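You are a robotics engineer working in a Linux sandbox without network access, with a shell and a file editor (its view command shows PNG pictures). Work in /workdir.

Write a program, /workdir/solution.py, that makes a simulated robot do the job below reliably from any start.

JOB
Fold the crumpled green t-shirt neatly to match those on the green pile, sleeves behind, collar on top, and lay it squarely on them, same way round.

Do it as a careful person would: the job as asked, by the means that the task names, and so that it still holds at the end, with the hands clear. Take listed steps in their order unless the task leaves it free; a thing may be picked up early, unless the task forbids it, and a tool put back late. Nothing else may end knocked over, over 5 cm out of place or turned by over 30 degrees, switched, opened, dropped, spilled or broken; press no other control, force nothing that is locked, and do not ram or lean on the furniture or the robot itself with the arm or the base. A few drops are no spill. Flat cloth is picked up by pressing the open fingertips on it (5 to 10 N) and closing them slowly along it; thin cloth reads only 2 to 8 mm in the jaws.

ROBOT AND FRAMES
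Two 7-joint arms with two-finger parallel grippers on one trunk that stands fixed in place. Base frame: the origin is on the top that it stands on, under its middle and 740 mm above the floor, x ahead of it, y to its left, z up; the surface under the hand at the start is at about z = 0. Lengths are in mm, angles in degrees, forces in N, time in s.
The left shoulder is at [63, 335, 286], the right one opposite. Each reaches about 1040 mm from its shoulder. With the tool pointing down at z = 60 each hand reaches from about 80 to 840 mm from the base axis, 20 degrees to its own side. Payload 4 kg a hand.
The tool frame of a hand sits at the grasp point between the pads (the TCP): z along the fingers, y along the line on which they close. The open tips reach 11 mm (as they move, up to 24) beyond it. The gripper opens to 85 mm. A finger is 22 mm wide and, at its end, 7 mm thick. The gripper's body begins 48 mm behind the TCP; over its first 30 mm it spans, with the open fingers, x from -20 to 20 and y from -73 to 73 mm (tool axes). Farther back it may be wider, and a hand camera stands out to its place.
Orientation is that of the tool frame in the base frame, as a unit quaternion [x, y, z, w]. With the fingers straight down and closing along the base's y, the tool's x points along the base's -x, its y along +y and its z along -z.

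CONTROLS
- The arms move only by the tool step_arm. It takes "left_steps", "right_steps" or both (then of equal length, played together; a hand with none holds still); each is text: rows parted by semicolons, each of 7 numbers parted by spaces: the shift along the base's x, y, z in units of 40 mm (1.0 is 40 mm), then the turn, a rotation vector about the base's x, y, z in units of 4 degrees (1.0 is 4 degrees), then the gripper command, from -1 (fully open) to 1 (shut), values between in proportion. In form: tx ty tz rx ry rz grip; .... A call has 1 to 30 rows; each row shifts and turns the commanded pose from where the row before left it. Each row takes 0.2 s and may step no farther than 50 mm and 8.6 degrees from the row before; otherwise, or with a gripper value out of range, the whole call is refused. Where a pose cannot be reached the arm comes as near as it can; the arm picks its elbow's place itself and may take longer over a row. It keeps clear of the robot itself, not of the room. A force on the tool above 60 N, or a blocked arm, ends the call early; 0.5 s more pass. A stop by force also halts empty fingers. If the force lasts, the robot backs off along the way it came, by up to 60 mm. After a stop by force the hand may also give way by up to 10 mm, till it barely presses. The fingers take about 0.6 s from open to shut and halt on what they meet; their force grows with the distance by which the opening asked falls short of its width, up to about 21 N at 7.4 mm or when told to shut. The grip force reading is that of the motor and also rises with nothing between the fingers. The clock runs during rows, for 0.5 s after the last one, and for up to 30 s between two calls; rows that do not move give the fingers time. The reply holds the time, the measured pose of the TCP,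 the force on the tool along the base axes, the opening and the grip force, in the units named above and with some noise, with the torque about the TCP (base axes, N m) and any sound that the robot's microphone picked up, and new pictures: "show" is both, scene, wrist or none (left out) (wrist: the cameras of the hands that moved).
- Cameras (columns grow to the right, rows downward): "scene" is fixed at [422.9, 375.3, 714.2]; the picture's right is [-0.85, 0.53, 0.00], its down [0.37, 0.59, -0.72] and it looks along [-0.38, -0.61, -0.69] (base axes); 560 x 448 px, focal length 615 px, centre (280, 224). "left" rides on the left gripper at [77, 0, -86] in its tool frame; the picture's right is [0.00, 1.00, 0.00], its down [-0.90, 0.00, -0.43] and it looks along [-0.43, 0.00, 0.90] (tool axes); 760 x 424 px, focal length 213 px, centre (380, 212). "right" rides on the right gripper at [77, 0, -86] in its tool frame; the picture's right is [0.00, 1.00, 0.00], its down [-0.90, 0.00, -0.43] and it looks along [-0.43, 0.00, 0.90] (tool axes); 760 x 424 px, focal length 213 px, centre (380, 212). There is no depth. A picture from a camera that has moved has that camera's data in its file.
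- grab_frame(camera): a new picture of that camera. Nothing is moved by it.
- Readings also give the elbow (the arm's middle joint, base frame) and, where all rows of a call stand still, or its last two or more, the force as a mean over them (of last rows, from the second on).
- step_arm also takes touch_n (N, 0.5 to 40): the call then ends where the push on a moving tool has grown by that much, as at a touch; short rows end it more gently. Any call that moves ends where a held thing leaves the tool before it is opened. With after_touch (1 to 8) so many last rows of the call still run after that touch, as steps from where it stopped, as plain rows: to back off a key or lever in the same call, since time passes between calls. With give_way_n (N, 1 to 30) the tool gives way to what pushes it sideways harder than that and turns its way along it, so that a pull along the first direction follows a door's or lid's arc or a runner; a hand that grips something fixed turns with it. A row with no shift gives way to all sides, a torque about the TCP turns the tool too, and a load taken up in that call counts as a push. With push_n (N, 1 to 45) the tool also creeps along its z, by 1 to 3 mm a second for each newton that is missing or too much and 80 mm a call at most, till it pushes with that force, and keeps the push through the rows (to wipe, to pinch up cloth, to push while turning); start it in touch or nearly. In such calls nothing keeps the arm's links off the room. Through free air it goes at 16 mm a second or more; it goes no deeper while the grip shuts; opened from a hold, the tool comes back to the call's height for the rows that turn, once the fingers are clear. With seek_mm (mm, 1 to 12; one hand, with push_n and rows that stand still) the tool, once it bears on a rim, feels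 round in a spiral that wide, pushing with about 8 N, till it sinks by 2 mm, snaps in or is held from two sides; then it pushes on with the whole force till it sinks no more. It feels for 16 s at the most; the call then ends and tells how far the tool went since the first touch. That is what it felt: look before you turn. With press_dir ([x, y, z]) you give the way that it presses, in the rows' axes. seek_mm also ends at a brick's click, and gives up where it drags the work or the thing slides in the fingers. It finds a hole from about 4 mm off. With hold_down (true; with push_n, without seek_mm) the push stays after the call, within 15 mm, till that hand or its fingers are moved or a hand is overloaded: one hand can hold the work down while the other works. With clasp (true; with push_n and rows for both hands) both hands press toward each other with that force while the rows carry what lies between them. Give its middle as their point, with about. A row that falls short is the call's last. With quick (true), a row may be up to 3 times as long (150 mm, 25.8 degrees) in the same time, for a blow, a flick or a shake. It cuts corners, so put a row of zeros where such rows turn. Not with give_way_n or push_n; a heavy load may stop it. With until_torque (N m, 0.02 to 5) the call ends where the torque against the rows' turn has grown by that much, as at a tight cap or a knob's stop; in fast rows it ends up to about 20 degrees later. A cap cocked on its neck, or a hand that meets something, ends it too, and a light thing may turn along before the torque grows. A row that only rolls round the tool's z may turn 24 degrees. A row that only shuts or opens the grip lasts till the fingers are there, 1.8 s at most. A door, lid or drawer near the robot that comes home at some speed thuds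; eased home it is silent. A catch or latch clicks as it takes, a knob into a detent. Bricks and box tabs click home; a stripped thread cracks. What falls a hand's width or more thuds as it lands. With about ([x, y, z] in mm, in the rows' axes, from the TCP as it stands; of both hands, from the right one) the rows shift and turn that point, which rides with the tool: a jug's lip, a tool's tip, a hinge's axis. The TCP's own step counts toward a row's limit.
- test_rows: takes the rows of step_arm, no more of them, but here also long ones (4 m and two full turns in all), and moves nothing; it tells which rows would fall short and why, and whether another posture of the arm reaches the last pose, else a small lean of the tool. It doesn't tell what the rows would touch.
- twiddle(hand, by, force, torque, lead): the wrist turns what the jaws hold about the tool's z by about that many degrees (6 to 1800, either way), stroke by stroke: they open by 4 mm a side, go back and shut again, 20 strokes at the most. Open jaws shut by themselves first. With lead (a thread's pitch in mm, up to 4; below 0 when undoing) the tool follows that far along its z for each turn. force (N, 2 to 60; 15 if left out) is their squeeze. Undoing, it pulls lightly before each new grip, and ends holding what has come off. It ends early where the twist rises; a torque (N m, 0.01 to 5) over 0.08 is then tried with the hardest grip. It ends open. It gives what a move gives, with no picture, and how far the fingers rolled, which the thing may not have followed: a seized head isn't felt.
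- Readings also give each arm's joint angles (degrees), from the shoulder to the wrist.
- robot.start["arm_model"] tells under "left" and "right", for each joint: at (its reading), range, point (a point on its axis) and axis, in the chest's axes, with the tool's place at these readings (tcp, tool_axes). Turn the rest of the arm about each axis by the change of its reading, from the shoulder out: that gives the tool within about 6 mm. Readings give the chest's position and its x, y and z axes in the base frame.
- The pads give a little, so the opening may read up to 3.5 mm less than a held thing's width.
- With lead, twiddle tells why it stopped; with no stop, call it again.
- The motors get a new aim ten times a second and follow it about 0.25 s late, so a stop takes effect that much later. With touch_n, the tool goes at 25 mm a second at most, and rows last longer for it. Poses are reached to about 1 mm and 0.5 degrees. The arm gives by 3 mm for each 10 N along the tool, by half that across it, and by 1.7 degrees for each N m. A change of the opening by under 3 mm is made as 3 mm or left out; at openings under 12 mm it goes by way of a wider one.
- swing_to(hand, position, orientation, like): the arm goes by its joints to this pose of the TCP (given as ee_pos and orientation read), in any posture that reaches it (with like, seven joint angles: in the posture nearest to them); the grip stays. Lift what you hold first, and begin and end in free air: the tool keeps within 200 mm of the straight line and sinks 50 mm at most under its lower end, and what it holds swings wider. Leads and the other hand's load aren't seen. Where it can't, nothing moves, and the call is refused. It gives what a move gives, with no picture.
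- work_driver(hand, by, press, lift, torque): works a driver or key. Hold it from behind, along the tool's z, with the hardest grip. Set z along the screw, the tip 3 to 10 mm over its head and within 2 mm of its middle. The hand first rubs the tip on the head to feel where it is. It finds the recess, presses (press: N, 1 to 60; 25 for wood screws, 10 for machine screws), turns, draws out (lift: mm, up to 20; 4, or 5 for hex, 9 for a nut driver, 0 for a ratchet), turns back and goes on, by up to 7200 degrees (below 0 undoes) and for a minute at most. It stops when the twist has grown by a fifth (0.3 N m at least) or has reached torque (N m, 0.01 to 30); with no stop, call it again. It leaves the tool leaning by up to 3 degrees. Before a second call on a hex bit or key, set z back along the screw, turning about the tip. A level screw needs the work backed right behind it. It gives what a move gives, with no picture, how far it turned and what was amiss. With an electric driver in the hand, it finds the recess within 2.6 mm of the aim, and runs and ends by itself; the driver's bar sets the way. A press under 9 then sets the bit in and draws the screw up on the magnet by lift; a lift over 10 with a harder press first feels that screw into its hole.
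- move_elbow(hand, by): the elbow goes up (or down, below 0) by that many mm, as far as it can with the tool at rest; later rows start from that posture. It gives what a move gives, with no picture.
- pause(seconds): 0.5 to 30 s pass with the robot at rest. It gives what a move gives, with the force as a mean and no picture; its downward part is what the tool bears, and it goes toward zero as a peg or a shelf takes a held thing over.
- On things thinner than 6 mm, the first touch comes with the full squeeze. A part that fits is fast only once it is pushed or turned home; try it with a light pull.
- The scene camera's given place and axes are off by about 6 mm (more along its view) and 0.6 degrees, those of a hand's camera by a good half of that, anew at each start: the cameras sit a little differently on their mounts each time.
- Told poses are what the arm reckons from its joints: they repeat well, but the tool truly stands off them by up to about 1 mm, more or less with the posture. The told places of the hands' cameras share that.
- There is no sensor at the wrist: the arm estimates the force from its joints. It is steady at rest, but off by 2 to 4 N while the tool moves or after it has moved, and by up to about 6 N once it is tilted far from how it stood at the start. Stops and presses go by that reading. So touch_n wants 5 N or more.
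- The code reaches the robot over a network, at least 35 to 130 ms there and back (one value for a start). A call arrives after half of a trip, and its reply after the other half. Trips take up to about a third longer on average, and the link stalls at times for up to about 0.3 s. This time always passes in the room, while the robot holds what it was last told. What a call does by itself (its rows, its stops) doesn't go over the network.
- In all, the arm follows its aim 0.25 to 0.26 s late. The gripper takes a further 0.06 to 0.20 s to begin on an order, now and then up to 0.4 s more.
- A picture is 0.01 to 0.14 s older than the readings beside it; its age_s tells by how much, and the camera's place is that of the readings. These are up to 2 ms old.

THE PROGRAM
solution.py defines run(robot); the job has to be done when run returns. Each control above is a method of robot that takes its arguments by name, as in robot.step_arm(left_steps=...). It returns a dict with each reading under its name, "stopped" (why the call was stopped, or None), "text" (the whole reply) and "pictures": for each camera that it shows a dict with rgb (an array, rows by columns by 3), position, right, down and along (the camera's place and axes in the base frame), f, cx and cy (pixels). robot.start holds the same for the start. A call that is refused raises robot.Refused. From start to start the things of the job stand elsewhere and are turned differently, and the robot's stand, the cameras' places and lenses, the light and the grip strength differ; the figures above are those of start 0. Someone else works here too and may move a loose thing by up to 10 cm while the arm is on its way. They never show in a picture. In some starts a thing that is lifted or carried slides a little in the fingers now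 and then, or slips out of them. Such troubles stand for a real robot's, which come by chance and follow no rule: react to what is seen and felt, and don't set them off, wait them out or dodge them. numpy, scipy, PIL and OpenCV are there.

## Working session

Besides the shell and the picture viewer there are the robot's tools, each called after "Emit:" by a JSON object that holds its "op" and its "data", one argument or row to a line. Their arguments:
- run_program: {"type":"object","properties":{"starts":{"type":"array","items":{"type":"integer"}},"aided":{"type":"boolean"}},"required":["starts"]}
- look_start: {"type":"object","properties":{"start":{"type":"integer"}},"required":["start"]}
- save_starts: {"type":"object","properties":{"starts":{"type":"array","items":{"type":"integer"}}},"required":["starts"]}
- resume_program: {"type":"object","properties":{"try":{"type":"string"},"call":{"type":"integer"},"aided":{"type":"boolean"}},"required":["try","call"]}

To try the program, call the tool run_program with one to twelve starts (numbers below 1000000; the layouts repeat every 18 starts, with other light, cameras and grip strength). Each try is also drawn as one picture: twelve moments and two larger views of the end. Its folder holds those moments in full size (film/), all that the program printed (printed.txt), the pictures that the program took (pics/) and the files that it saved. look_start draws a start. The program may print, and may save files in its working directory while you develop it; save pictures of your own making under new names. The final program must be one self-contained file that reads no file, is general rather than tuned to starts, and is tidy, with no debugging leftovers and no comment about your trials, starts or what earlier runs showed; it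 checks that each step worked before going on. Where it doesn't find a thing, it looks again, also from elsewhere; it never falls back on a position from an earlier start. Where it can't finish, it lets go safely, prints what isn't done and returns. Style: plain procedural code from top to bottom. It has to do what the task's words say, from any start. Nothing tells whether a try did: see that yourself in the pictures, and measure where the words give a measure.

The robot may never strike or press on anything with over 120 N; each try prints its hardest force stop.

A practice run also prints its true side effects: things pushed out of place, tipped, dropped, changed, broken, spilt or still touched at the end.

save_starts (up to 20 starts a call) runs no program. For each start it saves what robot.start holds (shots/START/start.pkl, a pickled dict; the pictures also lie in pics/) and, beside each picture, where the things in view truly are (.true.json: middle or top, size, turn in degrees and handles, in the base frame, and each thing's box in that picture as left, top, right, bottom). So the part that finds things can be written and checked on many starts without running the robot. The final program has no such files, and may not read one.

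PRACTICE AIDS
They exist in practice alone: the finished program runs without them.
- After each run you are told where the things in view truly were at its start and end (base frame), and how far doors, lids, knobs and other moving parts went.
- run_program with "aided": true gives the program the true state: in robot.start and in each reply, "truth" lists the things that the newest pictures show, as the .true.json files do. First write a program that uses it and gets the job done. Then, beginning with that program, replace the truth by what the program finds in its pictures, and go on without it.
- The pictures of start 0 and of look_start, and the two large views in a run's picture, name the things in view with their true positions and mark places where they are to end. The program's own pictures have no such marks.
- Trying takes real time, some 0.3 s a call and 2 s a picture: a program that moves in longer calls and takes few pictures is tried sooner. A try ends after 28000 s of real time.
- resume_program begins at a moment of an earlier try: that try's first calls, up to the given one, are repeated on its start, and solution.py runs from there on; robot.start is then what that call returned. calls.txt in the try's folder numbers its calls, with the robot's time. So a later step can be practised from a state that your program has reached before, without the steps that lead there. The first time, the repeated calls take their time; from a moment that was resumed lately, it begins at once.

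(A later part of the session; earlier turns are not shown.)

```bash
cd /workdir; cat sol/c_task.py
```

```text
# ---------------------------------------------------------------- looking

def nearer_hand(xy):
    return "right" if xy[1] < 0 else "left"


def look_with(h, xy, z):
    """The view of one hand from above a place."""
    travel(aside({h: upright(xy, z)}), show="wrist")
    return pictures([h])


def look_closely(centre):
    """Two views of a place from either side, and the height of the cloth there."""
    h = nearer_hand(centre)
    views = look_with(h, centre + (10, 45), 290)
    move([{h: to(centre + (10, -45))}], show="wrist")
    views += pictures([h])
    untwist(h)
    return views, print_height(views, centre)


def measure_pile(centre):
    """Looks closely at a green patch; gives the pile's place, size, height and print, if that is what it is."""
    views, top = look_closely(centre)
    pile = pile_in(views, top - 12)
    note("pile", top, pile and (pile["pose"], pile["size"]))
    snap("pile", views, top - 12, pile and pile["mask"])
    return pile and dict(pile, top=top, print=print_on(views, pile["mask"], top))


def find_pile(views):
    """Tries the green patches of these views, the squarest first."""
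    green = patches(green_map(views, 45)[0], 8000)
    for patch in sorted(green, key=lambda patch: -patch.sum() / box_of(patch)[1].prod()):
        pile = measure_pile(GRID[patch].mean(axis=0))
        if pile:
            S["pile"] = pile
            return [other for other in green if other is not patch]
    raise Trouble("the green pile was not found")


def survey():
    """Maps the table, finds the pile and picks the place where the shirt is to be spread."""
    views = pictures()
    move([dict.fromkeys(HANDS, to(z=LOOK_HEIGHT, yaw=180, gap=85))], show="wrist")
    S["table hue"] = {h: table_hue(picture) for h, picture in pictures()}
    views += pictures()
    map_table(views)
    heaps = find_pile(views)
    map_room(heaps[0] if heaps else S["pile"]["mask"], [S["pile"]["mask"]])
    pick_spot()


def pick_spot():
    """Picks the pose, collar toward the robot, in which the flat shirt has room and the hands reach what they fold."""
    needs = [(S["room"], beads(closed(OUTLINE), 30)[0], 60, 6), (GRID[..., 0], [(0, 0)], 270, 0.1), (S["walls"], OUTLINE[[0, -1]], 92, 20)]
    for h in HANDS:
        needs.append((S["low"][h], np.array([(20, 62), (118, 217), (360, 147), (LENGTH, 62)]) * (1, SIDE[h]), 5, 2))
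    cost, spot = min((best_spot(angle, needs) for angle in (0, -4, 4, -8, 8)), key=lambda spot: spot[0] + abs(spot[1][2]))
    if "spot" not in S or shortfall(S["spot"][None, :2], S["spot"][2], needs)[0] > cost + 15:
        note("spot", spot, round(cost))
        S["spot"], S["middle"] = spot, spot[1]


def look():
    """Looks down on the work place with both hands; gives the views and the shirt's patch."""
    centre = placed(S["spot"], (195, 0))
    for shift in ((0, 0), (-90, 0), (90, 0), (0, -200), (0, 200)):
        travel({h: upright(centre + shift + (0, 150 * SIDE[h]), LOOK_HEIGHT) for h in HANDS}, show="wrist")
        views = pictures()
        truth()
        for h in HANDS:
            untwist(h)
        green, seen = green_map(views, 4)
        S["things"] = np.where(seen, bare_and_taken(views)[1], S["things"])
        found = patches(green, 6000)
        loose = [patch for patch in found if (patch & S["pile"]["mask"]).sum() < 0.2 * S["pile"]["mask"].sum()]
        loose = loose or patches(green & (depth_in(S["pile"]["mask"]) < -30), 15000)
        if loose and seen[ndi.binary_dilation(loose[0], iterations=3)].mean() > 0.99:
            map_room(loose[0], [S["pile"]["mask"]] + [patch for patch in found if not (patch & loose[0]).any()])
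            return views, loose[0]
    raise Trouble("the shirt was not found")


# ---------------------------------------------------------------- taking hold and letting go

def holds(h, tip, bite, lean=(0, 0), tilt=2.5, cost=0.0):
    """The poses in which a hand can hold the cloth so far in from a tip, its outer finger the lower one."""
    edge, inward = tip[:2]
    xy = edge + (bite - 2) * heading(inward)
    room = lookup(S["room"], placed((*xy, inward), [(-30, 0), (-13, 0), (17, 0)])).min()
    poses = []
    for yaw in inward + 90 + 180 * np.arange(-3, 5):
        level = level_lean(h, xy, yaw, lean @ heading(yaw)) if abs(yaw - azimuth(h, xy) - 180) < 165 else None
        if level is not None and room > 10:
            poses.append({"tip": np.array([*xy, 0.0]), "yaw": yaw, "lean": level + tilt * heading(inward), "gap": 0.0, "inward": inward,
                          "width": bite + 9, "wanted": np.asarray(lean, float), "cost": cost + max(0, 25 - room)})
    return poses


def opened(pose, height):
    """The pose of a hand that stands open over its hold, at this height; an idle hand's stays as it is."""
    if "inward" not in pose:
        return pose
    return arrived(pose, to(pose["tip"][:2] - (pose["width"] / 2 - 2) * heading(pose["inward"]), pose["tip"][2] + height, gap=pose["width"]))


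def combined(options):
    """Every way to pick one of its holds for each hand."""
    return [dict(zip(options, chosen)) for chosen in itertools.product(*options.values())]


def choose(choices, route, variants=(None,)):
    """Of these holds and the variants of a route, the best that the arms can do: (poses, stations), or None."""
    plans = []
    for held in choices:
        if leeway({h: opened(p, 60) for h, p in aside(held).items()}) > 5:
            for rank, variant in enumerate(variants):
                stations = route(held, variant)
                poses = aside(held, stations)
                room = leeway_along(poses, stations)
                awkward = np.mean([0.2 * np.linalg.norm(p["lean"]) + p["cost"] for p in held.values()])
                if room > 10:
                    plans.append((8 * rank + awkward - min(room, 45), poses, stations))
                if room > 45:
                    break
    for cost, poses, stations in sorted(plans, key=lambda plan: plan[0])[:20]:
        above = way_to({h: opened(p, 100) for h, p in poses.items()})
        if passable(above + [{h: to(p["tip"][:2], p["tip"][2]) for h, p in poses.items()}] + stations):
            note("   chosen", len(plans), round(cost), round(leeway_along(poses, stations)), [(round(p["yaw"]), p["lean"]) for p in poses.values()])
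            return poses, stations
    note("   no plan", len(plans), len(choices))
    return None


def touch_height(pose, width):
    """The height of a pose at which the lower of the open fingers meets what the cloth lies on."""
    x, y, z = attitude(pose["yaw"], pose["lean"])[2]
    drawn_back = 57 * (0.9956 - math.sqrt(1 - (width / 114 - 0.094) ** 2))
    return pose["tip"][2] + z * drawn_back + 11 * abs(x) + (width / 2 + 5) * abs(y)


def felt_height(xy, guess):
    """The height at which the fingers touch the cloth at a place."""
    h = nearer_hand(xy)
    travel(aside({h: dict(upright(xy, guess + 50), gap=40)}))
    move([{h: to(z=guess + 18)}])
    if play([{h: to(z=guess - 25, speed=5)}], touch_n=6):
        raise Trouble("the fingers did not touch the pile")
    height = S["pose"][h]["tip"][2] - touch_height(dict(S["pose"][h], tip=np.zeros(3)), 40)
    move([{h: to(z=guess + 120, lean=(0, 0))}])
    note("felt", height, guess)
    return height


def nip(poses):
    """Takes hold of the cloth's edge: the inner finger stays on the cloth while the outer one sweeps toward it."""
    hands = [h for h in HANDS if "inward" in poses[h]]
    inward = {h: heading(poses[h]["inward"]) for h in hands}
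    width = {h: poses[h]["width"] for h in hands}
    travel({h: opened(p, 100) for h, p in poses.items()})
    for more in (0, 4, 8):
        ends = {h: poses[h]["tip"][:2] + more * inward[h] for h in hands}
        move([{h: to(ends[h] - (width[h] / 2 - 2) * inward[h], poses[h]["tip"][2] + 32, gap=width[h]) for h in hands}])
        pressing = hands
        while pressing and not play([{h: to(z=touch_height(poses[h], width[h]) - 1 - more / 4, speed=6) for h in pressing}], touch_n=14):
            pressing = [h for h in pressing if f"({h} hand)" not in (S["reply"]["stopped"] or f"({h} hand)")]
        rise = {h: touch_height(poses[h], 4) - touch_height(poses[h], width[h]) + 0.8 for h in hands}
        play([{h: to(ends[h], S["pose"][h]["tip"][2] + rise[h], poses[h]["yaw"] + 2, gap=0, rows=5) for h in hands},
              {h: to(yaw=poses[h]["yaw"], rows=3) for h in hands}, {h: to(z=S["pose"][h]["tip"][2] + 16, rows=2) for h in hands}])
        hands = [h for h in hands if not holding(h)]
        if not hands:
            return
        note("MISSED NIP", hands)
    raise Trouble("the fingers did not catch the cloth")


def holding(h):
    return S["pose"][h]["gap"] == 0 and gap(h) >= HOLDING


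def carry(stations):
    """Moves the hands that hold the cloth, and checks that they still do."""
    move(stations)
    if not all(holding(h) for h in stations[0]):
        raise Trouble("the cloth slipped out of the fingers")


def with_release(stations, ways, brush=28, opening=14):
    """Adds four stations: the fingers open a little, stroke the held edge down these ways, and lift off."""
    rise, wide = 0.4 * (opening - 14), max(opening, 30)
    steps = ((3, rise, 1, opening, 3), (brush, rise + 2, 1, opening, 3), (brush, 40, 0.7, wide, 1), (brush, 85, 0.4, wide, 1))
    return stations + [{h: to(last["xy"] + along * ways[h], last["z"] + up, None, share * np.asarray(last["lean"]), width, rows=rows)
                        for h, last in stations[-1].items()} for along, up, share, width, rows in steps]


def carry_and_release(stations):
    carry(stations[:-4])
    S["let go"] = [(S["pose"][h]["tip"][:2], gap(h)) for h in stations[0]]
    if not play(stations[-4:]):
        play([dict.fromkeys(stations[-1], to(gap=30, rows=3)), {h: to(z=point["z"]) for h, point in stations[-1].items()}])


def perform(plan):
    """Carries out what was chosen; tells whether there was a plan at all."""
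    if plan:
        nip(plan[0])
        carry_and_release(plan[1])
    return bool(plan)


# ---------------------------------------------------------------- spreading the shirt

def drag_route(h):
    """Stations that let the shirt hang from one hand and then draw it out along a free lane."""
    lane = [(u, v) for u in range(-250, 251, 50) for v in (-70, 70)]
    needs = [(S["room"], lane, 60, 1), (S["high"][h], [(-300 * SIDE[h], 0)], -30, 1), (GRID[..., 0], lane, 300, 0.02)]
    needs += [(S["low"][k], [(250 * SIDE[k], 0)], 40, 2) for k in HANDS]
    spot = min((best_spot(angle, needs) for angle in (90, 80, 100, 70, 110)), key=lambda spot: spot[0])[1]
    way = [(0, 540), (-300, 540), (-295, 465), (-170, 395), (30, 210), (235, 25), (260, 12)]
    points = [(placed(spot, (u * SIDE[h], 0)), z) for u, z in way]
    stations = [{h: to(z=220)}] + [{h: to(xy, z, azimuth(h, xy) + 180, (0, 0))} for xy, z in points]
    return with_release(stations, {h: heading(90 * SIDE[h])}, 15)


def drag_out(tips):
    """Hangs the shirt from the first of these tips that its hand can take, and draws it out toward that hand's side."""
    for h, tip in tips:
        note("drag_out", h, tip)
        if perform(choose(combined({h: holds(h, tip, 22)}), lambda held, stations: stations, [drag_route(h)])):
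            return True
    return False


def far_tips(tips, origin):
    """The tips, those that are sharp and far from a point first, each with the nearer hand and then the other."""
    tips = sorted(tips, key=lambda tip: 250 * tip[2] - np.linalg.norm(tip[0] - origin))
    return [(h, tip) for tip in tips for h in sorted(HANDS, key=lambda h: np.linalg.norm(tip[0] - SHOULDER[h][:2] - (200, 0)))]


def lay_run(shape):
    """How far the hands go as they lay down cloth of this shape."""
    return min(shape[:, 0].max() + 25 + shape[:, 0].min() / 4, 400)


def lay_spots(span, shape, turns):
    """Where the shirt could be laid from two hands, turned so far from the work pose, best first: (pose, the hands' places in it).

    The shape is that of the cloth as it will lie, trailing along the pose's axis.
    """
    near = -np.linalg.norm(GRID - placed(S["spot"], (LENGTH - 45, 0)), axis=2)
    spots = []
    for turn in turns:
        ends = {h: np.array([0, span / 2 * SIDE[h] * (1 if abs(turn) < 90 else -1)]) for h in HANDS}
        needs = [(S["room"], beads(closed(shape), 40)[0], 30, 3), (S["room"], list(ends.values()), 55, 4)]
        needs += [(S["low"][h], [ends[h]], 20, 2) for h in HANDS] + [(S["high"][h], [ends[h] + (lay_run(shape), 0)], 15, 2) for h in HANDS]
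        cost, spot = best_spot(S["spot"][2] + turn, needs + [(near, [(shape[0, 0], 0)], 0, 0.04 * (abs(turn) < 90))])
        spots.append((cost + 0.4 * min(abs(turn), 90), spot, ends))
    return [spot[1:] for spot in sorted(spots, key=lambda spot: spot[0]) if spot[0] < 110]


def untwisted(h, xy, yaw):
    """The nearest yaw that keeps the wrist well off its stops at this place."""
    return np.clip(yaw, azimuth(h, xy) + 45, azimuth(h, xy) + 315)


def lay_route(poses, spot, ends, shape):
    """Stations that lift the shirt, carry it round and lay it out; what stands out ahead of the hands is set straight down."""
    hang, ahead, run = shape[:, 0].max(), -shape[:, 0].min(), lay_run(shape)
    pair = [poses["left"]["tip"][:2] - poses["right"]["tip"][:2], placed(spot, ends["left"]) - placed(spot, ends["right"])]
    turn = wrap(bearing(pair[1]) - 90) - wrap(bearing(pair[0]) - 90)
    lifted = {h: dict(p, tip=np.array([*p["tip"][:2], hang + 115]), lean=np.zeros(2)) for h, p in poses.items()}
    way = [(run, hang + 115), (run, hang + 35), (run / 2, (hang + ahead) / 2 + 12), (20, ahead + 22), (0, ahead / 2 + 14), (0, 10)]
    stations = []
    for u, z in way:
        stations.append({})
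        for h, p in poses.items():
            xy = placed(spot, ends[h] + (u, 0))
            stations[-1][h] = to(xy, z, untwisted(h, xy, p["yaw"] + turn), (0, 0), speed=35, rows=2)
    start = {h: arrived(lifted[h], stations[0][h]) for h in HANDS}
    stations = [{h: to(z=hang + 115, lean=(0, 0)) for h in HANDS}] + swing(lifted, start) + stations
    return with_release(stations, {h: SIDE[h] * unit(pair[1]) for h in HANDS}, 18)


def draw_taut():
    """Lifts the shirt over the work place and parts the hands till it pulls; gives their distance with it just taut."""
    carry([{h: to(z=380, lean=(0, 0)) for h in HANDS}])
    line = S["pose"]["left"]["tip"][:2] - S["pose"]["right"]["tip"][:2]
    span, goal = np.linalg.norm(line), {}
    for h in HANDS:
        xy = placed(S["spot"], (170, SIDE[h] * span / 2))
        goal[h] = arrived(S["pose"][h], to(xy, yaw=untwisted(h, xy, S["pose"][h]["yaw"] - wrap(bearing(line) - 90))))
    stations = swing(S["pose"], goal)
    if leeway_along(S["pose"], stations) > 10 and passable(stations):
        carry(stations)
    left, right = (S["pose"][h]["tip"][:2] for h in HANDS)

    def parted(width, speed):
        return [{h: to((left + right) / 2 + SIDE[h] * width / 2 * unit(left - right), speed=speed) for h in HANDS}]

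    widths = [w for w in range(500, int(span), -20) if leeway_along(S["pose"], parted(w, 5)) > 10]
    if widths:
        play(parted(widths[0], 5), touch_n=5)
        span = max(span, 0.88 * np.linalg.norm(S["pose"]["left"]["tip"] - S["pose"]["right"]["tip"]))
        carry(parted(span, 30))
    return span


def hanging_shape(span):
    """Roughly how the shirt will lie when two unknown points that far apart are held."""
    ahead, hang, half = (80, 290, 130) if span > 350 else (0, 370, 190)
    return np.array([(hang, -half), (0, -span / 2 - 20), (-ahead, 0), (0, span / 2 + 20), (hang, half)])


def lay_out(tips, turns, span=None, shape=None):
    """Lifts the shirt by a tip for each hand and lays it down; tells whether it did. Without a span, the hands feel for it."""
    def routes(span):
        form = hanging_shape(span) if shape is None else shape
        return [lambda held, spot=spot, ends=ends: lay_route(held, spot, ends, form) for spot, ends in lay_spots(span, form, turns)]

    line = tips["left"][0] - tips["right"][0]
    options = combined({h: holds(h, tips[h], 22) for h in HANDS}) if abs(wrap(bearing(line) - 90)) < 120 else []
    plan = choose(options, lambda held, route: route(held), routes(span or np.linalg.norm(line) - 35))
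    if not plan:
        return False
    nip(plan[0])
    span = span or draw_taut()
    for route in routes(span):
        stations = route(S["pose"])
        if leeway_along(S["pose"], stations) > 5 and passable(stations):
            note("lay_out", [p["xy"] for p in stations[-5].values()], "span", round(np.linalg.norm(line)), round(span), [gap(h) for h in HANDS])
            carry_and_release(stations)
            return True
    raise Trouble("there is no way to lay the shirt down")


def open_up(tips):
    """Lays the shirt out by two sharp tips far apart, avoiding what was just held: a thick wad, or the same two."""
    def worth(pair):
        held = [[thick for at, thick in S["let go"] if np.linalg.norm(tip[0] - at) < 60] for tip in pair]
        again = len(S["let go"]) == 2 and all(held)
        wads = sum(thick > 3.05 for found in held for thick in found) * (len(S["let go"]) == 2)
        return np.linalg.norm(pair[0][0] - pair[1][0]) - 400 * (pair[0][2] + pair[1][2]) - 170 * wads - 250 * again

    pairs = [pair for pair in itertools.combinations(tips, 2) if np.linalg.norm(pair[0][0] - pair[1][0]) > 230]
    for pair in sorted(pairs, key=worth, reverse=True)[:3]:
        pair = sorted(pair, key=lambda tip: -tip[0][1])
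        if any(lay_out(dict(zip(HANDS, order)), (0, -15, 15, -30, 30, -50, 50, 180, -155, 155)) for order in (pair, pair[::-1])):
            return True
    return False


def sleeve_ends(shirt, pose, face_up):
    """The tips of the sleeves, each for the hand on whose side it belongs with the shirt face down."""
    sides = {h: -SIDE[h] if face_up else SIDE[h] for h in HANDS}
    return {h: corner(shirt, pose, SLEEVE_END * (1, side), (-0.15, side)) for h, side in sides.items()}


def lay_by_sleeves(tips):
    span = min(np.linalg.norm(tips["left"][0] - tips["right"][0]) - 10, 2 * SLEEVE_END[1] - 35)
    return lay_out(tips, (0, -10, 10, -20, 20), span, OUTLINE - (SLEEVE_END[0], 0))


def pull_hem(shirt, pose, peel):
    """Draws the shirt smooth and onto the work place by its hem; peeling it back first turns the shoulders out."""
    points = GRID[shirt]
    flat = local(pose, points)
    skirt = flat[:, 0] > SKIRT[0, 0]
    corners = {h: tip_toward(points[skirt], flat[skirt] @ unit((1, SIDE[h])))[0] for h in HANDS}
    across = unit(corners["left"] - corners["right"])
    outward = bearing(across) - 90
    edges = {h: edge_along(shirt, corners[h] - 24 * SIDE[h] * across - 40 * heading(outward), heading(outward)) for h in HANDS}
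    ends = {h: placed(S["spot"], (LENGTH - 18, (HALF_WIDTH - 23) * SIDE[h])) for h in HANDS}
    turn = wrap(S["spot"][2] - outward)
    radius = min(LENGTH - 18 - flat[:, 0].min(), 262)
    early = max(0.1, 1 - 45 / np.linalg.norm(sum(ends[h] - edges[h] for h in HANDS) / 2 + 18 * heading(outward)))
    way = [(0, early / 4, 50), (0, early, 45)]
    if peel:
        way += [(back, early, z) for back, z in ((90, 120), (radius, radius + 18), (radius + 55, radius + 12), (radius - 20, radius), (100, 130))]

    def route(poses, _):
        stations = [{h: to(p["tip"][:2] + (ends[h] - p["tip"][:2]) * t - back * heading(outward + turn), z, p["yaw"] + turn * t, (0, 0), speed=25)
                     for h, p in poses.items()} for back, t, z in way + [(0, 0.5 + early / 2, 42), (0, 1, 8)]]
        return with_release(stations, dict.fromkeys(HANDS, heading(S["spot"][2])), 18)

    note("pull_hem", edges, peel)
    return perform(choose(combined({h: holds(h, (edges[h], outward + 180), 19) for h in HANDS}), route))


def sleeves_out(shirt, pose):
    """How far out the shorter sleeve reaches."""
    flat = local(pose, GRID[shirt])
    return min(flat[:, 1].max(), -flat[:, 1].min())


def spread():
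    """Works on the shirt till it lies flat and face down on the work place; gives its patch and its pose."""
    done, S["let go"] = [], []
    while len(done) < 16:
        views, shirt = look()
        pick_spot()
        (skirt, skirt_fit), (yoke, yoke_fit) = find_line(shirt, SKIRT), find_line(shirt, YOKE)
        pose = yoke if yoke_fit > 0.84 else skirt if skirt_fit > 0.9 and sleeves_out(shirt, skirt) > 175 else find_shirt(shirt)
        tips = tips_of(shirt)
        note("SPREAD", done[-1:], pose, "skirt", round(skirt_fit, 2), skirt, "yoke", round(yoke_fit, 2), yoke, "area", shirt.sum() * 4, [g for _, g in S["let go"]])
        snap(f"{done[-1:]} A {shirt.sum() * .004:.0f}", views, 4, None, [] if pose is None else [placed(pose, closed(OUTLINE))], [e[0] for e in tips])
        if pose is not None and done[-6:].count("sleeves") < 3:
            top_edge = local(pose, edge_along(shirt, placed(pose, (250, 0)), -heading(pose[2])))[0]
            face_up = (local(pose, print_on(views, shirt, 4))[:, 0] > top_edge + 55).sum() > 25
            if skirt_fit > 0.8 and not face_up and abs(wrap(skirt[2] - S["spot"][2])) < 25 and sleeves_out(shirt, skirt) > 190:
                whole = settle(shirt, closed(OUTLINE), skirt)[0]
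                off = local(S["spot"], placed(skirt, (LENGTH, 0))) - (LENGTH, 0)
                note("   flat?", overlap(shirt, placed(whole, OUTLINE)), off, sleeves_out(shirt, skirt), whole, S["spot"])
                if overlap(shirt, placed(whole, OUTLINE)) > 0.93 and yoke_fit > 0.9 and np.linalg.norm(off) < 20:
                    return shirt, whole
                if off[0] < -12 and done[-2:] != ["hem"] * 2 and pull_hem(shirt, skirt, yoke_fit < 0.84):
                    done.append("hem")
                    continue
            sleeves = sleeve_ends(shirt, pose, face_up)
            note("   up", face_up, sleeves)
            if lay_by_sleeves(sleeves):
                done.append("sleeves")
                continue
            if drag_out(sorted(sleeves.items(), key=lambda item: np.linalg.norm(item[1][0] - SHOULDER[item[0]][:2]))):
                done += ["drag"] * 2
                continue
        wide = shirt.sum() * CELL ** 2 > 52000 and done[-3:] != ["open"] * 3 and done[-1:] != ["drag"]
        if (wide or done[-2:] == ["drag"] * 2) and open_up(tips):
            done.append("open")
        elif drag_out(far_tips(tips, S["let go"][0][0] if done[-1:] == ["drag"] else GRID[shirt].mean(axis=0))):
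            done.append("drag")
        else:
            raise Trouble("no tip of the shirt is within reach")
    raise Trouble("the shirt could not be spread")
```

```bash
cd /workdir; cat sol/d_fold.py; cat sol/z_debug.py; cat dev/x_smooth.py dev/xs.sh dev/res.sh dev/x_half.py dev/x_stack.py
```

```text
# ---------------------------------------------------------------- folding

def fold_route(poses, line, land, lean):
    """Stations that carry the held edge over a fold line, given as a pose whose axis points to that edge.

    The hands tip over with the cloth: early where that takes an arm toward its own side, else late.
    """
    out = heading(line[2])
    stations = []
    for t in np.arange(1, 7) / 6:
        stations.append({})
        for h, p in poses.items():
            radius = local(line, p["tip"][:2])[0]
            xy = p["tip"][:2] - out * radius * (1 - math.cos(math.pi * t))
            z = 6 + (land - 6) * t + (3 + 0.8 * radius) * math.sin(math.pi * t)
            share = t ** (2.5 ** (out[1] * SIDE[h]))
            yaw = p["yaw"] + 2 * t * wrap(line[2] + 180 - p["inward"])
            stations[-1][h] = to(xy, z, yaw, p["lean"] * (1 - share) + (p["wanted"] + out * lean) * share, speed=25)
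    return with_release(stations, dict.fromkeys(HANDS, -out))


def fold_over(choices, line, land, leans):
    """Folds the cloth over a line with the best of these holds."""
    if not perform(choose(choices, lambda held, lean: fold_route(held, line, land, lean), leans)):
        raise Trouble("the hands cannot reach the edge that is to be folded")


def outline_with(folded, half, length=LENGTH):
    """The shirt's outline with these sides folded in, and folded to this length."""
    return np.c_[OUTLINE[:, 0].clip(0, length), OUTLINE[:, 1].clip(-half if -1 in folded else -999, half if 1 in folded else 999)]


def check(pose, outline, what, least=0.88):
    """Looks whether the shirt has this outline; gives its patch and its pose."""
    views, shirt = look()
    pose, fit = settle(shirt, closed(outline), pose)
    share = overlap(shirt, placed(pose, outline))
    note("CHECK", what, pose, round(fit, 2), round(share, 3), widths(shirt, pose))
    snap(f"{what} {fit:.2f} {share:.3f}", views, 4, None, [placed(pose, closed(outline))])
    if share < least:
        raise Trouble(what + " did not come out right")
    return shirt, pose


def fold_side(shirt, pose, side, half):
    """Folds a side in, one hand at the cuff and one at the hem."""
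    out = pose[2] + 90 * side
    cuff, hem = (edge_along(shirt, placed(pose, (u, 0)), heading(out)) for u in (118, LENGTH - 27))
    choices = []
    for h, k in OTHER.items():
        choices += combined({h: [hold for lean in (0, 15) for hold in holds(h, (cuff, out + 180), 19, lean * heading(pose[2]))],
                             k: [hold for skew in (0, 15, 30) for hold in holds(k, (hem, out + 180 + side * skew), 19, cost=skew)]})
    fold_over(choices, np.array([*placed(pose, (100, side * (half + 2))), out - 2 * side]), 14, (32, 22, 12))


def ends_of(shirt, pose, direction):
    """For each hand, the point of the narrowed shirt's far (direction 0) or near end (180) on that hand's side."""
    return {h: edge_along(shirt, placed(pose, (140, 62 * SIDE[h])), heading(pose[2] + direction), 300) for h in HANDS}


def far_holds(shirt, pose):
    """The ways in which both hands can hold the far end of the narrowed shirt, leaning apart."""
    return combined({h: [hold for skew in (0, 25) for lean in (10, 20) for hold in
                         holds(h, (edge, pose[2] + 180 + skew * SIDE[h]), 22, lean * heading(pose[2] - 90 * SIDE[h]), cost=skew)]
                     for h, edge in ends_of(shirt, pose, 0).items()})


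def fold_in_half(shirt, pose):
    """Lays the hem just behind the shoulders."""
    middle = local(pose, [edge for direction in (0, 180) for edge in ends_of(shirt, pose, direction).values()])[:, 0].mean()
    fold_over(far_holds(shirt, pose), np.array([*placed(pose, (middle + 15, 0)), pose[2]]), 22, (22, 12))


def slide_out(shirt, pose, distance):
    """Draws the folded shirt away from the robot by its fold."""
    def route(poses, _):
        stations = [{h: to(p["tip"][:2] + distance * t * heading(pose[2]), z, lean=p["lean"], speed=15) for h, p in poses.items()} for t, z in ((0.2, 20), (1, 8))]
        return with_release(stations, dict.fromkeys(HANDS, heading(pose[2])), 18, 18)

    if not perform(choose(far_holds(shirt, pose), route)):
        raise Trouble("the hands cannot reach the folded shirt")


def find_pile_again():
    """Measures the pile anew, since it may have been moved."""
    pile = measure_pile(S["pile"]["pose"][:2])
    if pile:
        S["pile"] = pile
    else:
        look()
        find_pile(pictures())
    S["pile height"] = felt_height(S["pile"]["pose"][:2], S["pile"]["top"])


def fold(shirt, pose):
    """Folds the flat shirt to the size of the pile; gives its pose."""
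    length, half = S["pile"]["size"] * (1, 0.5)
    folded = []
    for side in (1, -1):
        fold_side(shirt, pose, side, half)
        folded.append(side)
        shirt, pose = check(pose, outline_with(folded, half), "a side fold")
    fold_in_half(shirt, pose)
    return check(pose, outline_with(folded, half, length + 8), "the last fold")[1]


# ---------------------------------------------------------------- onto the pile

def stack_route(poses, package, hang, leans):
    """Stations that lift the folded shirt by its shoulders and lay it on the pile, turned over.

    Each hand has two leans for the pile: one toward the other hand, and one back toward the fold.
    """
    pile, top = S["pile"]["pose"], S["pile height"]
    turn = wrap(pile[2] + 180 - package[2])
    held = {h: local(package, p["tip"][:2]) for h, p in poses.items()}
    stations = [{h: to(placed(package, (u + along * hang, v)), up * hang, speed=25) for h, (u, v) in held.items()}
                for along, up in ((0.1, 0.35), (0.4, 0.8), (0.8, 1.15))]
    stations.append({h: to(z=top + hang + 45, rows=3) for h in HANDS})
    way = [(hang / 2, hang + 45, 0.2), (hang + 8, hang + 45, 0.6), (hang + 8, hang, 0.6)]
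    way += [(hang * (1 - math.sin(a)), 17 + (hang - 19) * math.cos(a), 0.6 + 0.8 * a / math.pi) for a in np.radians([20, 40, 55, 70, 82, 90])]
    for along, z, t in way:
        stations.append({})
        for h, p in poses.items():
            xy = placed(pile, held[h] * (1, -1) + (along - 6, 0))
            lean = placed((0, 0, pile[2]), (t * leans[h][1], SIDE[h] * leans[h][0]))
            edge = 11 * abs(pointing(tilt_at(h, {"tip": np.array([*xy, top + z]), "lean": lean})) @ (*heading(pile[2] + 90), 0))
            stations[-1][h] = to(xy, top + z + edge, p["yaw"] + turn, lean, speed=30 if z > hang else 20, rows=2)
    return with_release(stations, dict.fromkeys(HANDS, -heading(pile[2])), 55, 36)


def plan_stack(shirt, pose):
    """Plans to take the folded shirt by shoulders and hem together, the hands nearly upright, and to lay it on the pile."""
    flat = local(pose, GRID[shirt])
    low, high = flat.min(axis=0), flat.max(axis=0)
    package = np.array([*placed(pose, (low + high) / 2), pose[2]])
    options, hang = {h: [] for h in HANDS}, LENGTH - 41 - (high[0] - low[0])
    for h, skew, lean in itertools.product(HANDS, (0, 15), (0, 10)):
        grip, inward = placed(package, ((high[0] - low[0]) / 2 - hang, 68 * SIDE[h])), pose[2] - skew * SIDE[h]
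        edge = edge_along(shirt, grip, -heading(inward)) - 3 * heading(inward)
        found = holds(h, (edge, inward), np.linalg.norm(grip - edge) + 2, lean * heading(inward - 90 * SIDE[h]), 4, skew / 3)
        options[h] += [hold for hold in found if np.linalg.norm(hold["lean"]) < 15]
    leans = [{"left": (left, back), "right": (right, 28)} for back in (28, 10, 0) for left, right in ((10, 10), (22, 0), (0, 22), (36, 0))]
    return choose(combined(options), lambda held, lean: stack_route(held, package, hang, lean), leans)


def stack(pose):
    """Lays the folded shirt on the pile; where it lies too near the robot for that, it is drawn out first."""
    find_pile_again()
    length, half = S["pile"]["size"] * (1, 0.5)
    for distance in (110, 0):
        shirt, pose = check(pose, outline_with((1, -1), half, length + 8), "the folded shirt")
        if perform(plan_stack(shirt, pose)):
            return
        if distance:
            slide_out(shirt, pose, distance)
            pose[:2] = placed(pose, (distance, 0))
    raise Trouble("the hands cannot both reach the pile")


def inspect():
    """Checks that the shirt lies on the pile, within its edges, with the print where the pile has it."""
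    pile = S["pile"]
    views, top = look_closely(pile["pose"][:2])
    green = green_map(views, top - 14)[0]
    patch = max(patches(green) or [green], key=lambda patch: (patch & pile["mask"]).sum())
    white = print_on(views, patch, top)
    snap("end", views, top - 14, patch, [placed(pile["pose"], np.array([(1, 1), (1, -1), (-1, -1), (-1, 1), (1, 1)]) * pile["size"] / 2)])
    if not 8 < top - pile["top"] < 45 or len(white) < 0.5 * len(pile["print"]):
        note("INSPECT", top, pile["top"], len(white), len(pile["print"]))
        raise Trouble("the shirt does not lie face up on the pile")
    flat = local(pile["pose"], GRID[patch])
    overhang = max((abs(flat) - pile["size"] / 2).max(), (np.ptp(flat, axis=0) - pile["size"]).max())
    shift = local(pile["pose"], white.mean(axis=0)) - local(pile["pose"], pile["print"].mean(axis=0))
    note("INSPECT", top, pile["top"], len(white), len(pile["print"]), "overhang", round(overhang), "shift", shift)
    if overhang > 22 or abs(shift).max() > 28:
        raise Trouble("the shirt does not lie squarely on the pile")


# ---------------------------------------------------------------- the job

def put_down():
    """Lets go of the shirt, if it is held: where it is if that is low over the table, else on a free lane."""
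    high = [h for h in HANDS if holding(h) and S["pose"][h]["tip"][2] > 45]
    high = sorted(high, key=lambda h: abs(S["pose"][h]["tip"][1] - S["middle"]))[:1]
    free = [h for h in HANDS if h not in high]
    play([{h: to(gap=max(30, S["pose"][h]["gap"]), rows=4) for h in free}, {h: to(z=max(S["pose"][h]["tip"][2], 180)) for h in free}])
    for h in free:
        untwist(h)
    for h in high:
        stations = drag_route(h)[1:]
        poses = aside({h: arrived(S["pose"][h], stations[0][h])}, stations)
        move([{h: to(z=max(S["pose"][h]["tip"][2], 300))}])
        travel(poses)
        carry_and_release(stations)


def take_off_pile():
    """Pinches up a shirt that lies badly on the pile, and draws it out on the table."""
    pile = S["pile"]
    h = nearer_hand(pile["pose"])
    stations = drag_route(h)
    stations[0] = {h: to(z=400)}
    map_room(pile["mask"], [])
    choices = [dict(hold, tip=hold["tip"] + (0, 0, pile["top"] + 4)) for turn in (0, 90, 180, 270)
               for hold in holds(h, (pile["pose"][:2], pile["pose"][2] + turn), 30, tilt=0)]
    perform(choose(combined({h: choices}), lambda held, _: stations))


def fetch():
    """Makes sure that the shirt lies on the table."""
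    try:
        look()
    except Trouble:
        take_off_pile()


def begin(robot):
    S.update(robot=robot, reply=robot.start, chest=np.array(robot.start["chest position"]))
    S["model"] = {h: {key: np.array(value, float) for key, value in robot.start["arm_model"][h].items()} for h in HANDS}
    S["pose"] = {h: dict(measured(h), gap=gap(h)) for h in HANDS}
    S["middle"] = np.mean([S["pose"][h]["tip"][1] for h in HANDS])


def run(robot):
    begin(robot)
    for attempt in range(ATTEMPTS):
        try:
            if attempt:
                put_down()
            if "spot" in S:
                fetch()
            else:
                survey()
            stack(fold(*spread()))
            inspect()
            print("The shirt is folded and lies on the pile.")
            return
        except (Trouble, robot.Refused) as trouble:
            note("TROUBLE", trouble)
            print("Starting over:", trouble)
    try:
        put_down()
    except (Trouble, robot.Refused):
        play([dict.fromkeys(HANDS, to(gap=85, rows=4))])
    print("Not done: the shirt is not folded on the pile.")


import time
T0 = time.time()
LOG = []
def note(*a):
    if not LOG: LOG.append(open("log.txt", "w"))
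    np.set_printoptions(precision=1, suppress=True, linewidth=200)
    print(*a, file=LOG[0], flush=True)
def extra():
    return [l for l in S["reply"]["text"].split("\n") if not l.startswith(("t:", "left_", "right_", "chest", "pictures", "left joints allow", "right joints allow", "truth"))]
def log(tag):
    r = S["reply"]
    S["calls"] = S.get("calls", 0) + 1
    note(f"   #{S['calls']} [{time.time()-T0:.0f}s t={r['t']:.1f}]", *[f"{h[0]} {np.round(measured(h)['tip'])} y{measured(h)['yaw']:.0f} l{np.round(measured(h)['lean'])} g{gap(h)} F{np.round(r[h+'_wrist_force'])} e {elbow_off(h):.0f} j {' '.join(str(round(a)) for a in r[h+'_joint angles'])} |" for h in HANDS])
def truth():
    for o in S["reply"].get("truth") or []:
        if o["name"] == "green t-shirt": note("   truth", np.array(o["own_corners"]).astype(int).tolist(), "neck", o["neck"], "open", o["lies_open"], "top", o["top_z"])
def snap(text, views, z, mask=None, lines=(), dots=()):
    tot = np.zeros(GRID.shape[:2] + (3,)); w = np.zeros(GRID.shape[:2])
    for h, p in views:
        c, ok = sample(p, GRID, z, .3)
        k = ok / np.linalg.norm(np.dstack([GRID, np.zeros(w.shape)]) - p["position"], axis=2) ** 12
        tot += (np.exp(c) - 4) * k[..., None]; w += k
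    im = (tot / np.maximum(w, 1e-60)[..., None]).clip(0, 255).astype(np.uint8)[:, :, ::-1].copy()
    px = lambda P: np.rint((np.asarray(P) - GRID[0, 0])[..., ::-1] / CELL).astype(np.int32)
    if mask is not None: im[mask & ~ndi.binary_erosion(mask)] = (0, 200, 0)
    for l in lines: cv2.polylines(im, [px(l)], False, (0, 0, 255))
    for d in dots: cv2.circle(im, tuple(int(v) for v in px(d)), 3, (0, 255, 255), -1)
    j = int((S["spot"][1] - YS[0]) / CELL) if "spot" in S else 0
    im = im[10:370, max(0, j - 290):j + 210][::-1, ::-1].copy() if "spot" in S else im[::-1, ::-1].copy()
    S["snaps"] = S.get("snaps", 0) + 1
    cv2.putText(im, f"{S['snaps']} #{S.get('calls', 0)} {text}", (4, 16), 0, .55, (255, 255, 0), 2)
    cv2.imwrite(f"snap{S['snaps']:02d}.png", im)
def widths(shirt, pose):
    f = local(pose, GRID[shirt])
    out = []
    for u in (50, 110, 180, 250, 310, 370):
        v = f[abs(f[:, 0] - u) < 4][:, 1]
        if len(v): out.append(f"{u}:{v.min():.0f}/{v.max():.0f}")
    return " ".join(out) + f" u {f[:,0].min():.0f}/{f[:,0].max():.0f}"
def resurvey(robot):
    """for resumed runs: rebuild the maps (cached per layout)"""
    import pickle, os
    begin(robot)
    key = "/workdir/cache/%s.pkl" % os.getcwd().split("start")[-1]
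    note("cwd", os.getcwd())
    yc = (S["pose"]["left"]["tip"][1] + S["pose"]["right"]["tip"][1]) / 2
    S["walls"] = np.minimum(730 - GRID[..., 0], GRID[..., 1] - (yc - 620))
    travel({"left": upright((459, yc + 88), 340), "right": upright((438, yc - 450), 280)}, show="wrist")
    survey()
def admire():
    c = S["pile"]["pose"]
    h = "right"
    views = look_with(h, c[:2] + (10, 0), 230); truth()
    S["spot"] = np.array([c[0], c[1] + 80, 0])
    box = placed(c, np.array([(1, 1), (1, -1), (-1, -1), (-1, 1), (1, 1)]) * S["pile"]["size"] / 2)
    snap("end", views, S["pile"]["top"] + 8, None, [box])
    move([{h: to(c[:2] + (160, 0), 150, 180, (-25, 0))}], show="both")
def elbow_off(h):
    p = measured(h); wrist = p["tip"] - (HAND + TIP) * pointing(p["lean"]); elbow = elbow_over(h, wrist)
    return (np.array(S["reply"][h + "_elbow"]) - elbow)[:2] @ heading(azimuth(h, wrist) + 90 * SIDE[h])
def cached(robot, name):
    import pickle, os
    f = "/workdir/cache/%s.pkl" % name
    if os.path.exists(f):
        begin(robot); S.update(pickle.load(open(f, "rb")))
    else:
        resurvey(robot); save_maps(f)
def save_maps(f="maps.pkl"):
    import pickle
    pickle.dump({k: S[k] for k in ("walls", "things", "low", "high", "room", "pile", "spot", "middle", "table hue") if k in S}, open(f, "wb"))
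_begin = begin
def begin(robot):
    import pickle
    if "arm_model" not in robot.start:
        robot.start["arm_model"] = pickle.load(open("/workdir/shots/0/start.pkl", "rb"))["arm_model"]
    _begin(robot)
def start_no():
    import os
    return os.getcwd().split("start")[-1]
def run(robot):
    begin(robot)
    h = "right"
    x, press, run_ = PAR
    travel(aside({h: upright((x, -285), 130)}))
    z0 = 60 + touch_height(upright((0, 0), 0), 85)
    move([{h: to(z=z0 + press, speed=15)}])
    move([{h: to((x + run_, -285), speed=6)}])
    move([{h: to((x + run_ + 5, -285), 130)}])
    admire()
    note(S["reply"].get("truth"))
#!/bin/bash
cd /workdir; (cat dev/x_smooth.py; echo "PAR = ($1)") > /tmp/x.py; dev/res.sh 056_start12 /tmp/x.py
#!/bin/bash
# usage: res.sh RUN [extra driver]  -> solution.py that goes on with RUN's maps
cd /workdir; cat dev/g1.py > /tmp/drv.py; cat >> /tmp/drv.py <<EOT
_begin2 = begin
def begin(robot):
    import pickle
    _begin2(robot); S.update(pickle.load(open("/workdir/runs/$1/maps.pkl", "rb"))); save_maps()
EOT
[ -n "$2" ] && cat $2 >> /tmp/drv.py
dev/mk.sh /tmp/drv.py
_cr = carry_and_release
def carry_and_release(stations):
    if not S.get("watch"): return _cr(stations)
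    carry(stations[:-4])
    S["let go"] = []
    play([dict.fromkeys(HANDS, to())], show="wrist"); truth()
    play(stations[-4:-2], show="wrist"); truth()
    play(stations[-2:])
def run(robot):
    begin(robot)
    try:
        half = S["pile"]["size"][1] / 2
        if STRIP:
            shirt, pose = check(S["spot"].copy(), outline_with((1, -1), half), "strip")
            fold_in_half(shirt, pose)
        else:
            pose = np.array(POSE)
        S["watch"] = True
        stack(pose); inspect()
    except Trouble as e: note("TROUBLE", e)
    admire()
STRIP = True
_cr = carry_and_release
def carry_and_release(stations):
    carry(stations[:-4])
    S["let go"] = []
    play([dict.fromkeys(HANDS, to())], show="wrist"); truth()
    play(stations[-4:-2], show="wrist"); truth()
    play(stations[-2:])
def run(robot):
    begin(robot)
    try:
        stack(np.array([326.9,-206,-5.7])); inspect()
    except Trouble as e: note("TROUBLE", e)
    admire()
```

```bash
cd /workdir; ls runs | tail -8; ls runs/058_start12 runs/058_start12/pics runs/058_start12/film; tail -3 runs/058_start12/log.txt | cut -c1-1800; cat dev/end.py; python3 dev/end.py 056 057 058 059
```

```text
053_start4
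054_start1
054_start12
055_start12
056_start12
057_start12
058_start12
059_start12
runs/058_start12:
calls.txt
film
film.png
log.txt
maps.pkl
pics
printed.txt
snap01.png
solution.py

runs/058_start12/film:
00_537s.png
01_537s.png
02_537s.png
03_550s.png
04_550s.png
05_550s.png
06_550s.png
07_550s.png
08_550s.png
09_550s.png
10_550s.png
11_550s.png

runs/058_start12/pics:
244_left.json
244_left.png
244_right.json
244_right.png
245_right.json
245_right.png
245_scene.json
245_scene.png
   #5 [27s t=548.1] l [441. 334. 300.] y180 l[-0. -0.] g85.1 F[-1. -1. -2.] e 29 j -18 12 -22 91 4 78 -4 | r [ 295. -281.  230.] y180 l[-3. -1.] g85.1 F[-1. -0. -1.] e -0 j 6 -3 -5 120 0 66 -11 |
   truth [[383, -266, 71], [379, -312, 72], [321, -245, 71], [325, -323, 74]] neck [374.0, -283.0, 70.0] open 0.25 top 98.0
   #6 [30s t=550.3] l [441. 334. 300.] y180 l[-0. -0.] g85.1 F[-0. -1. -2.] e 29 j -18 12 -22 91 4 78 -4 | r [ 446. -281.  151.] y180 l[-25.  -0.] g85.1 F[-1. -0. -0.] e 9 j 4 38 -2 83 -1 84 -6 |
import sys; sys.path.insert(0,'/workdir/dev')
from viz import *
allr=sorted(glob.glob('runs/*')); last=allr[-1].split('_')[0]
runs=[r for x in sys.argv[1:] for r in glob.glob(f'runs/{x}*' if '_' not in x else f'runs/{x}')] or [r for r in allr if r.startswith(last)]
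ims=[]
for r in runs:
    fs=sorted(glob.glob(r+'/pics/*_right.png'))
    p=load(fs[-2]); c=p['position'][:2]-(87,0)
    ims.append(ortho(p,70,c[0]-150,c[0]+150,c[1]-150,c[1]+150,res=0.75))
    ims.append(cv2.resize(cv2.imread(fs[-1])[40:240,230:530],None,fx=2,fy=2,interpolation=cv2.INTER_CUBIC))
    s=load(sorted(glob.glob(r+'/pics/*_scene.png'))[-1]); d=np.array([*c,50])-s['position']
    u,v=[int(s['c'+k]+s['f']*(d@s[a])/(d@s['along'])) for k,a in (('x','right'),('y','down'))]
    big=cv2.copyMakeBorder(s['rgb'][:,:,::-1],200,200,200,200,0)
    ims.append(cv2.resize(big[v+120:v+280,max(u+90,0):u+310],None,fx=2.5,fy=2.5,interpolation=cv2.INTER_CUBIC))
    cv2.putText(ims[-3],r[5:],(40,390),0,.6,(0,0,255),2)
cv2.imwrite('v/a.png',np.clip(np.vstack([np.hstack([cv2.copyMakeBorder(i,0,400-i.shape[0],0,0,0) for i in ims[k:k+3]])[:,:1550] for k in range(0,len(ims),3)])*1.35,0,255).astype(np.uint8))
```

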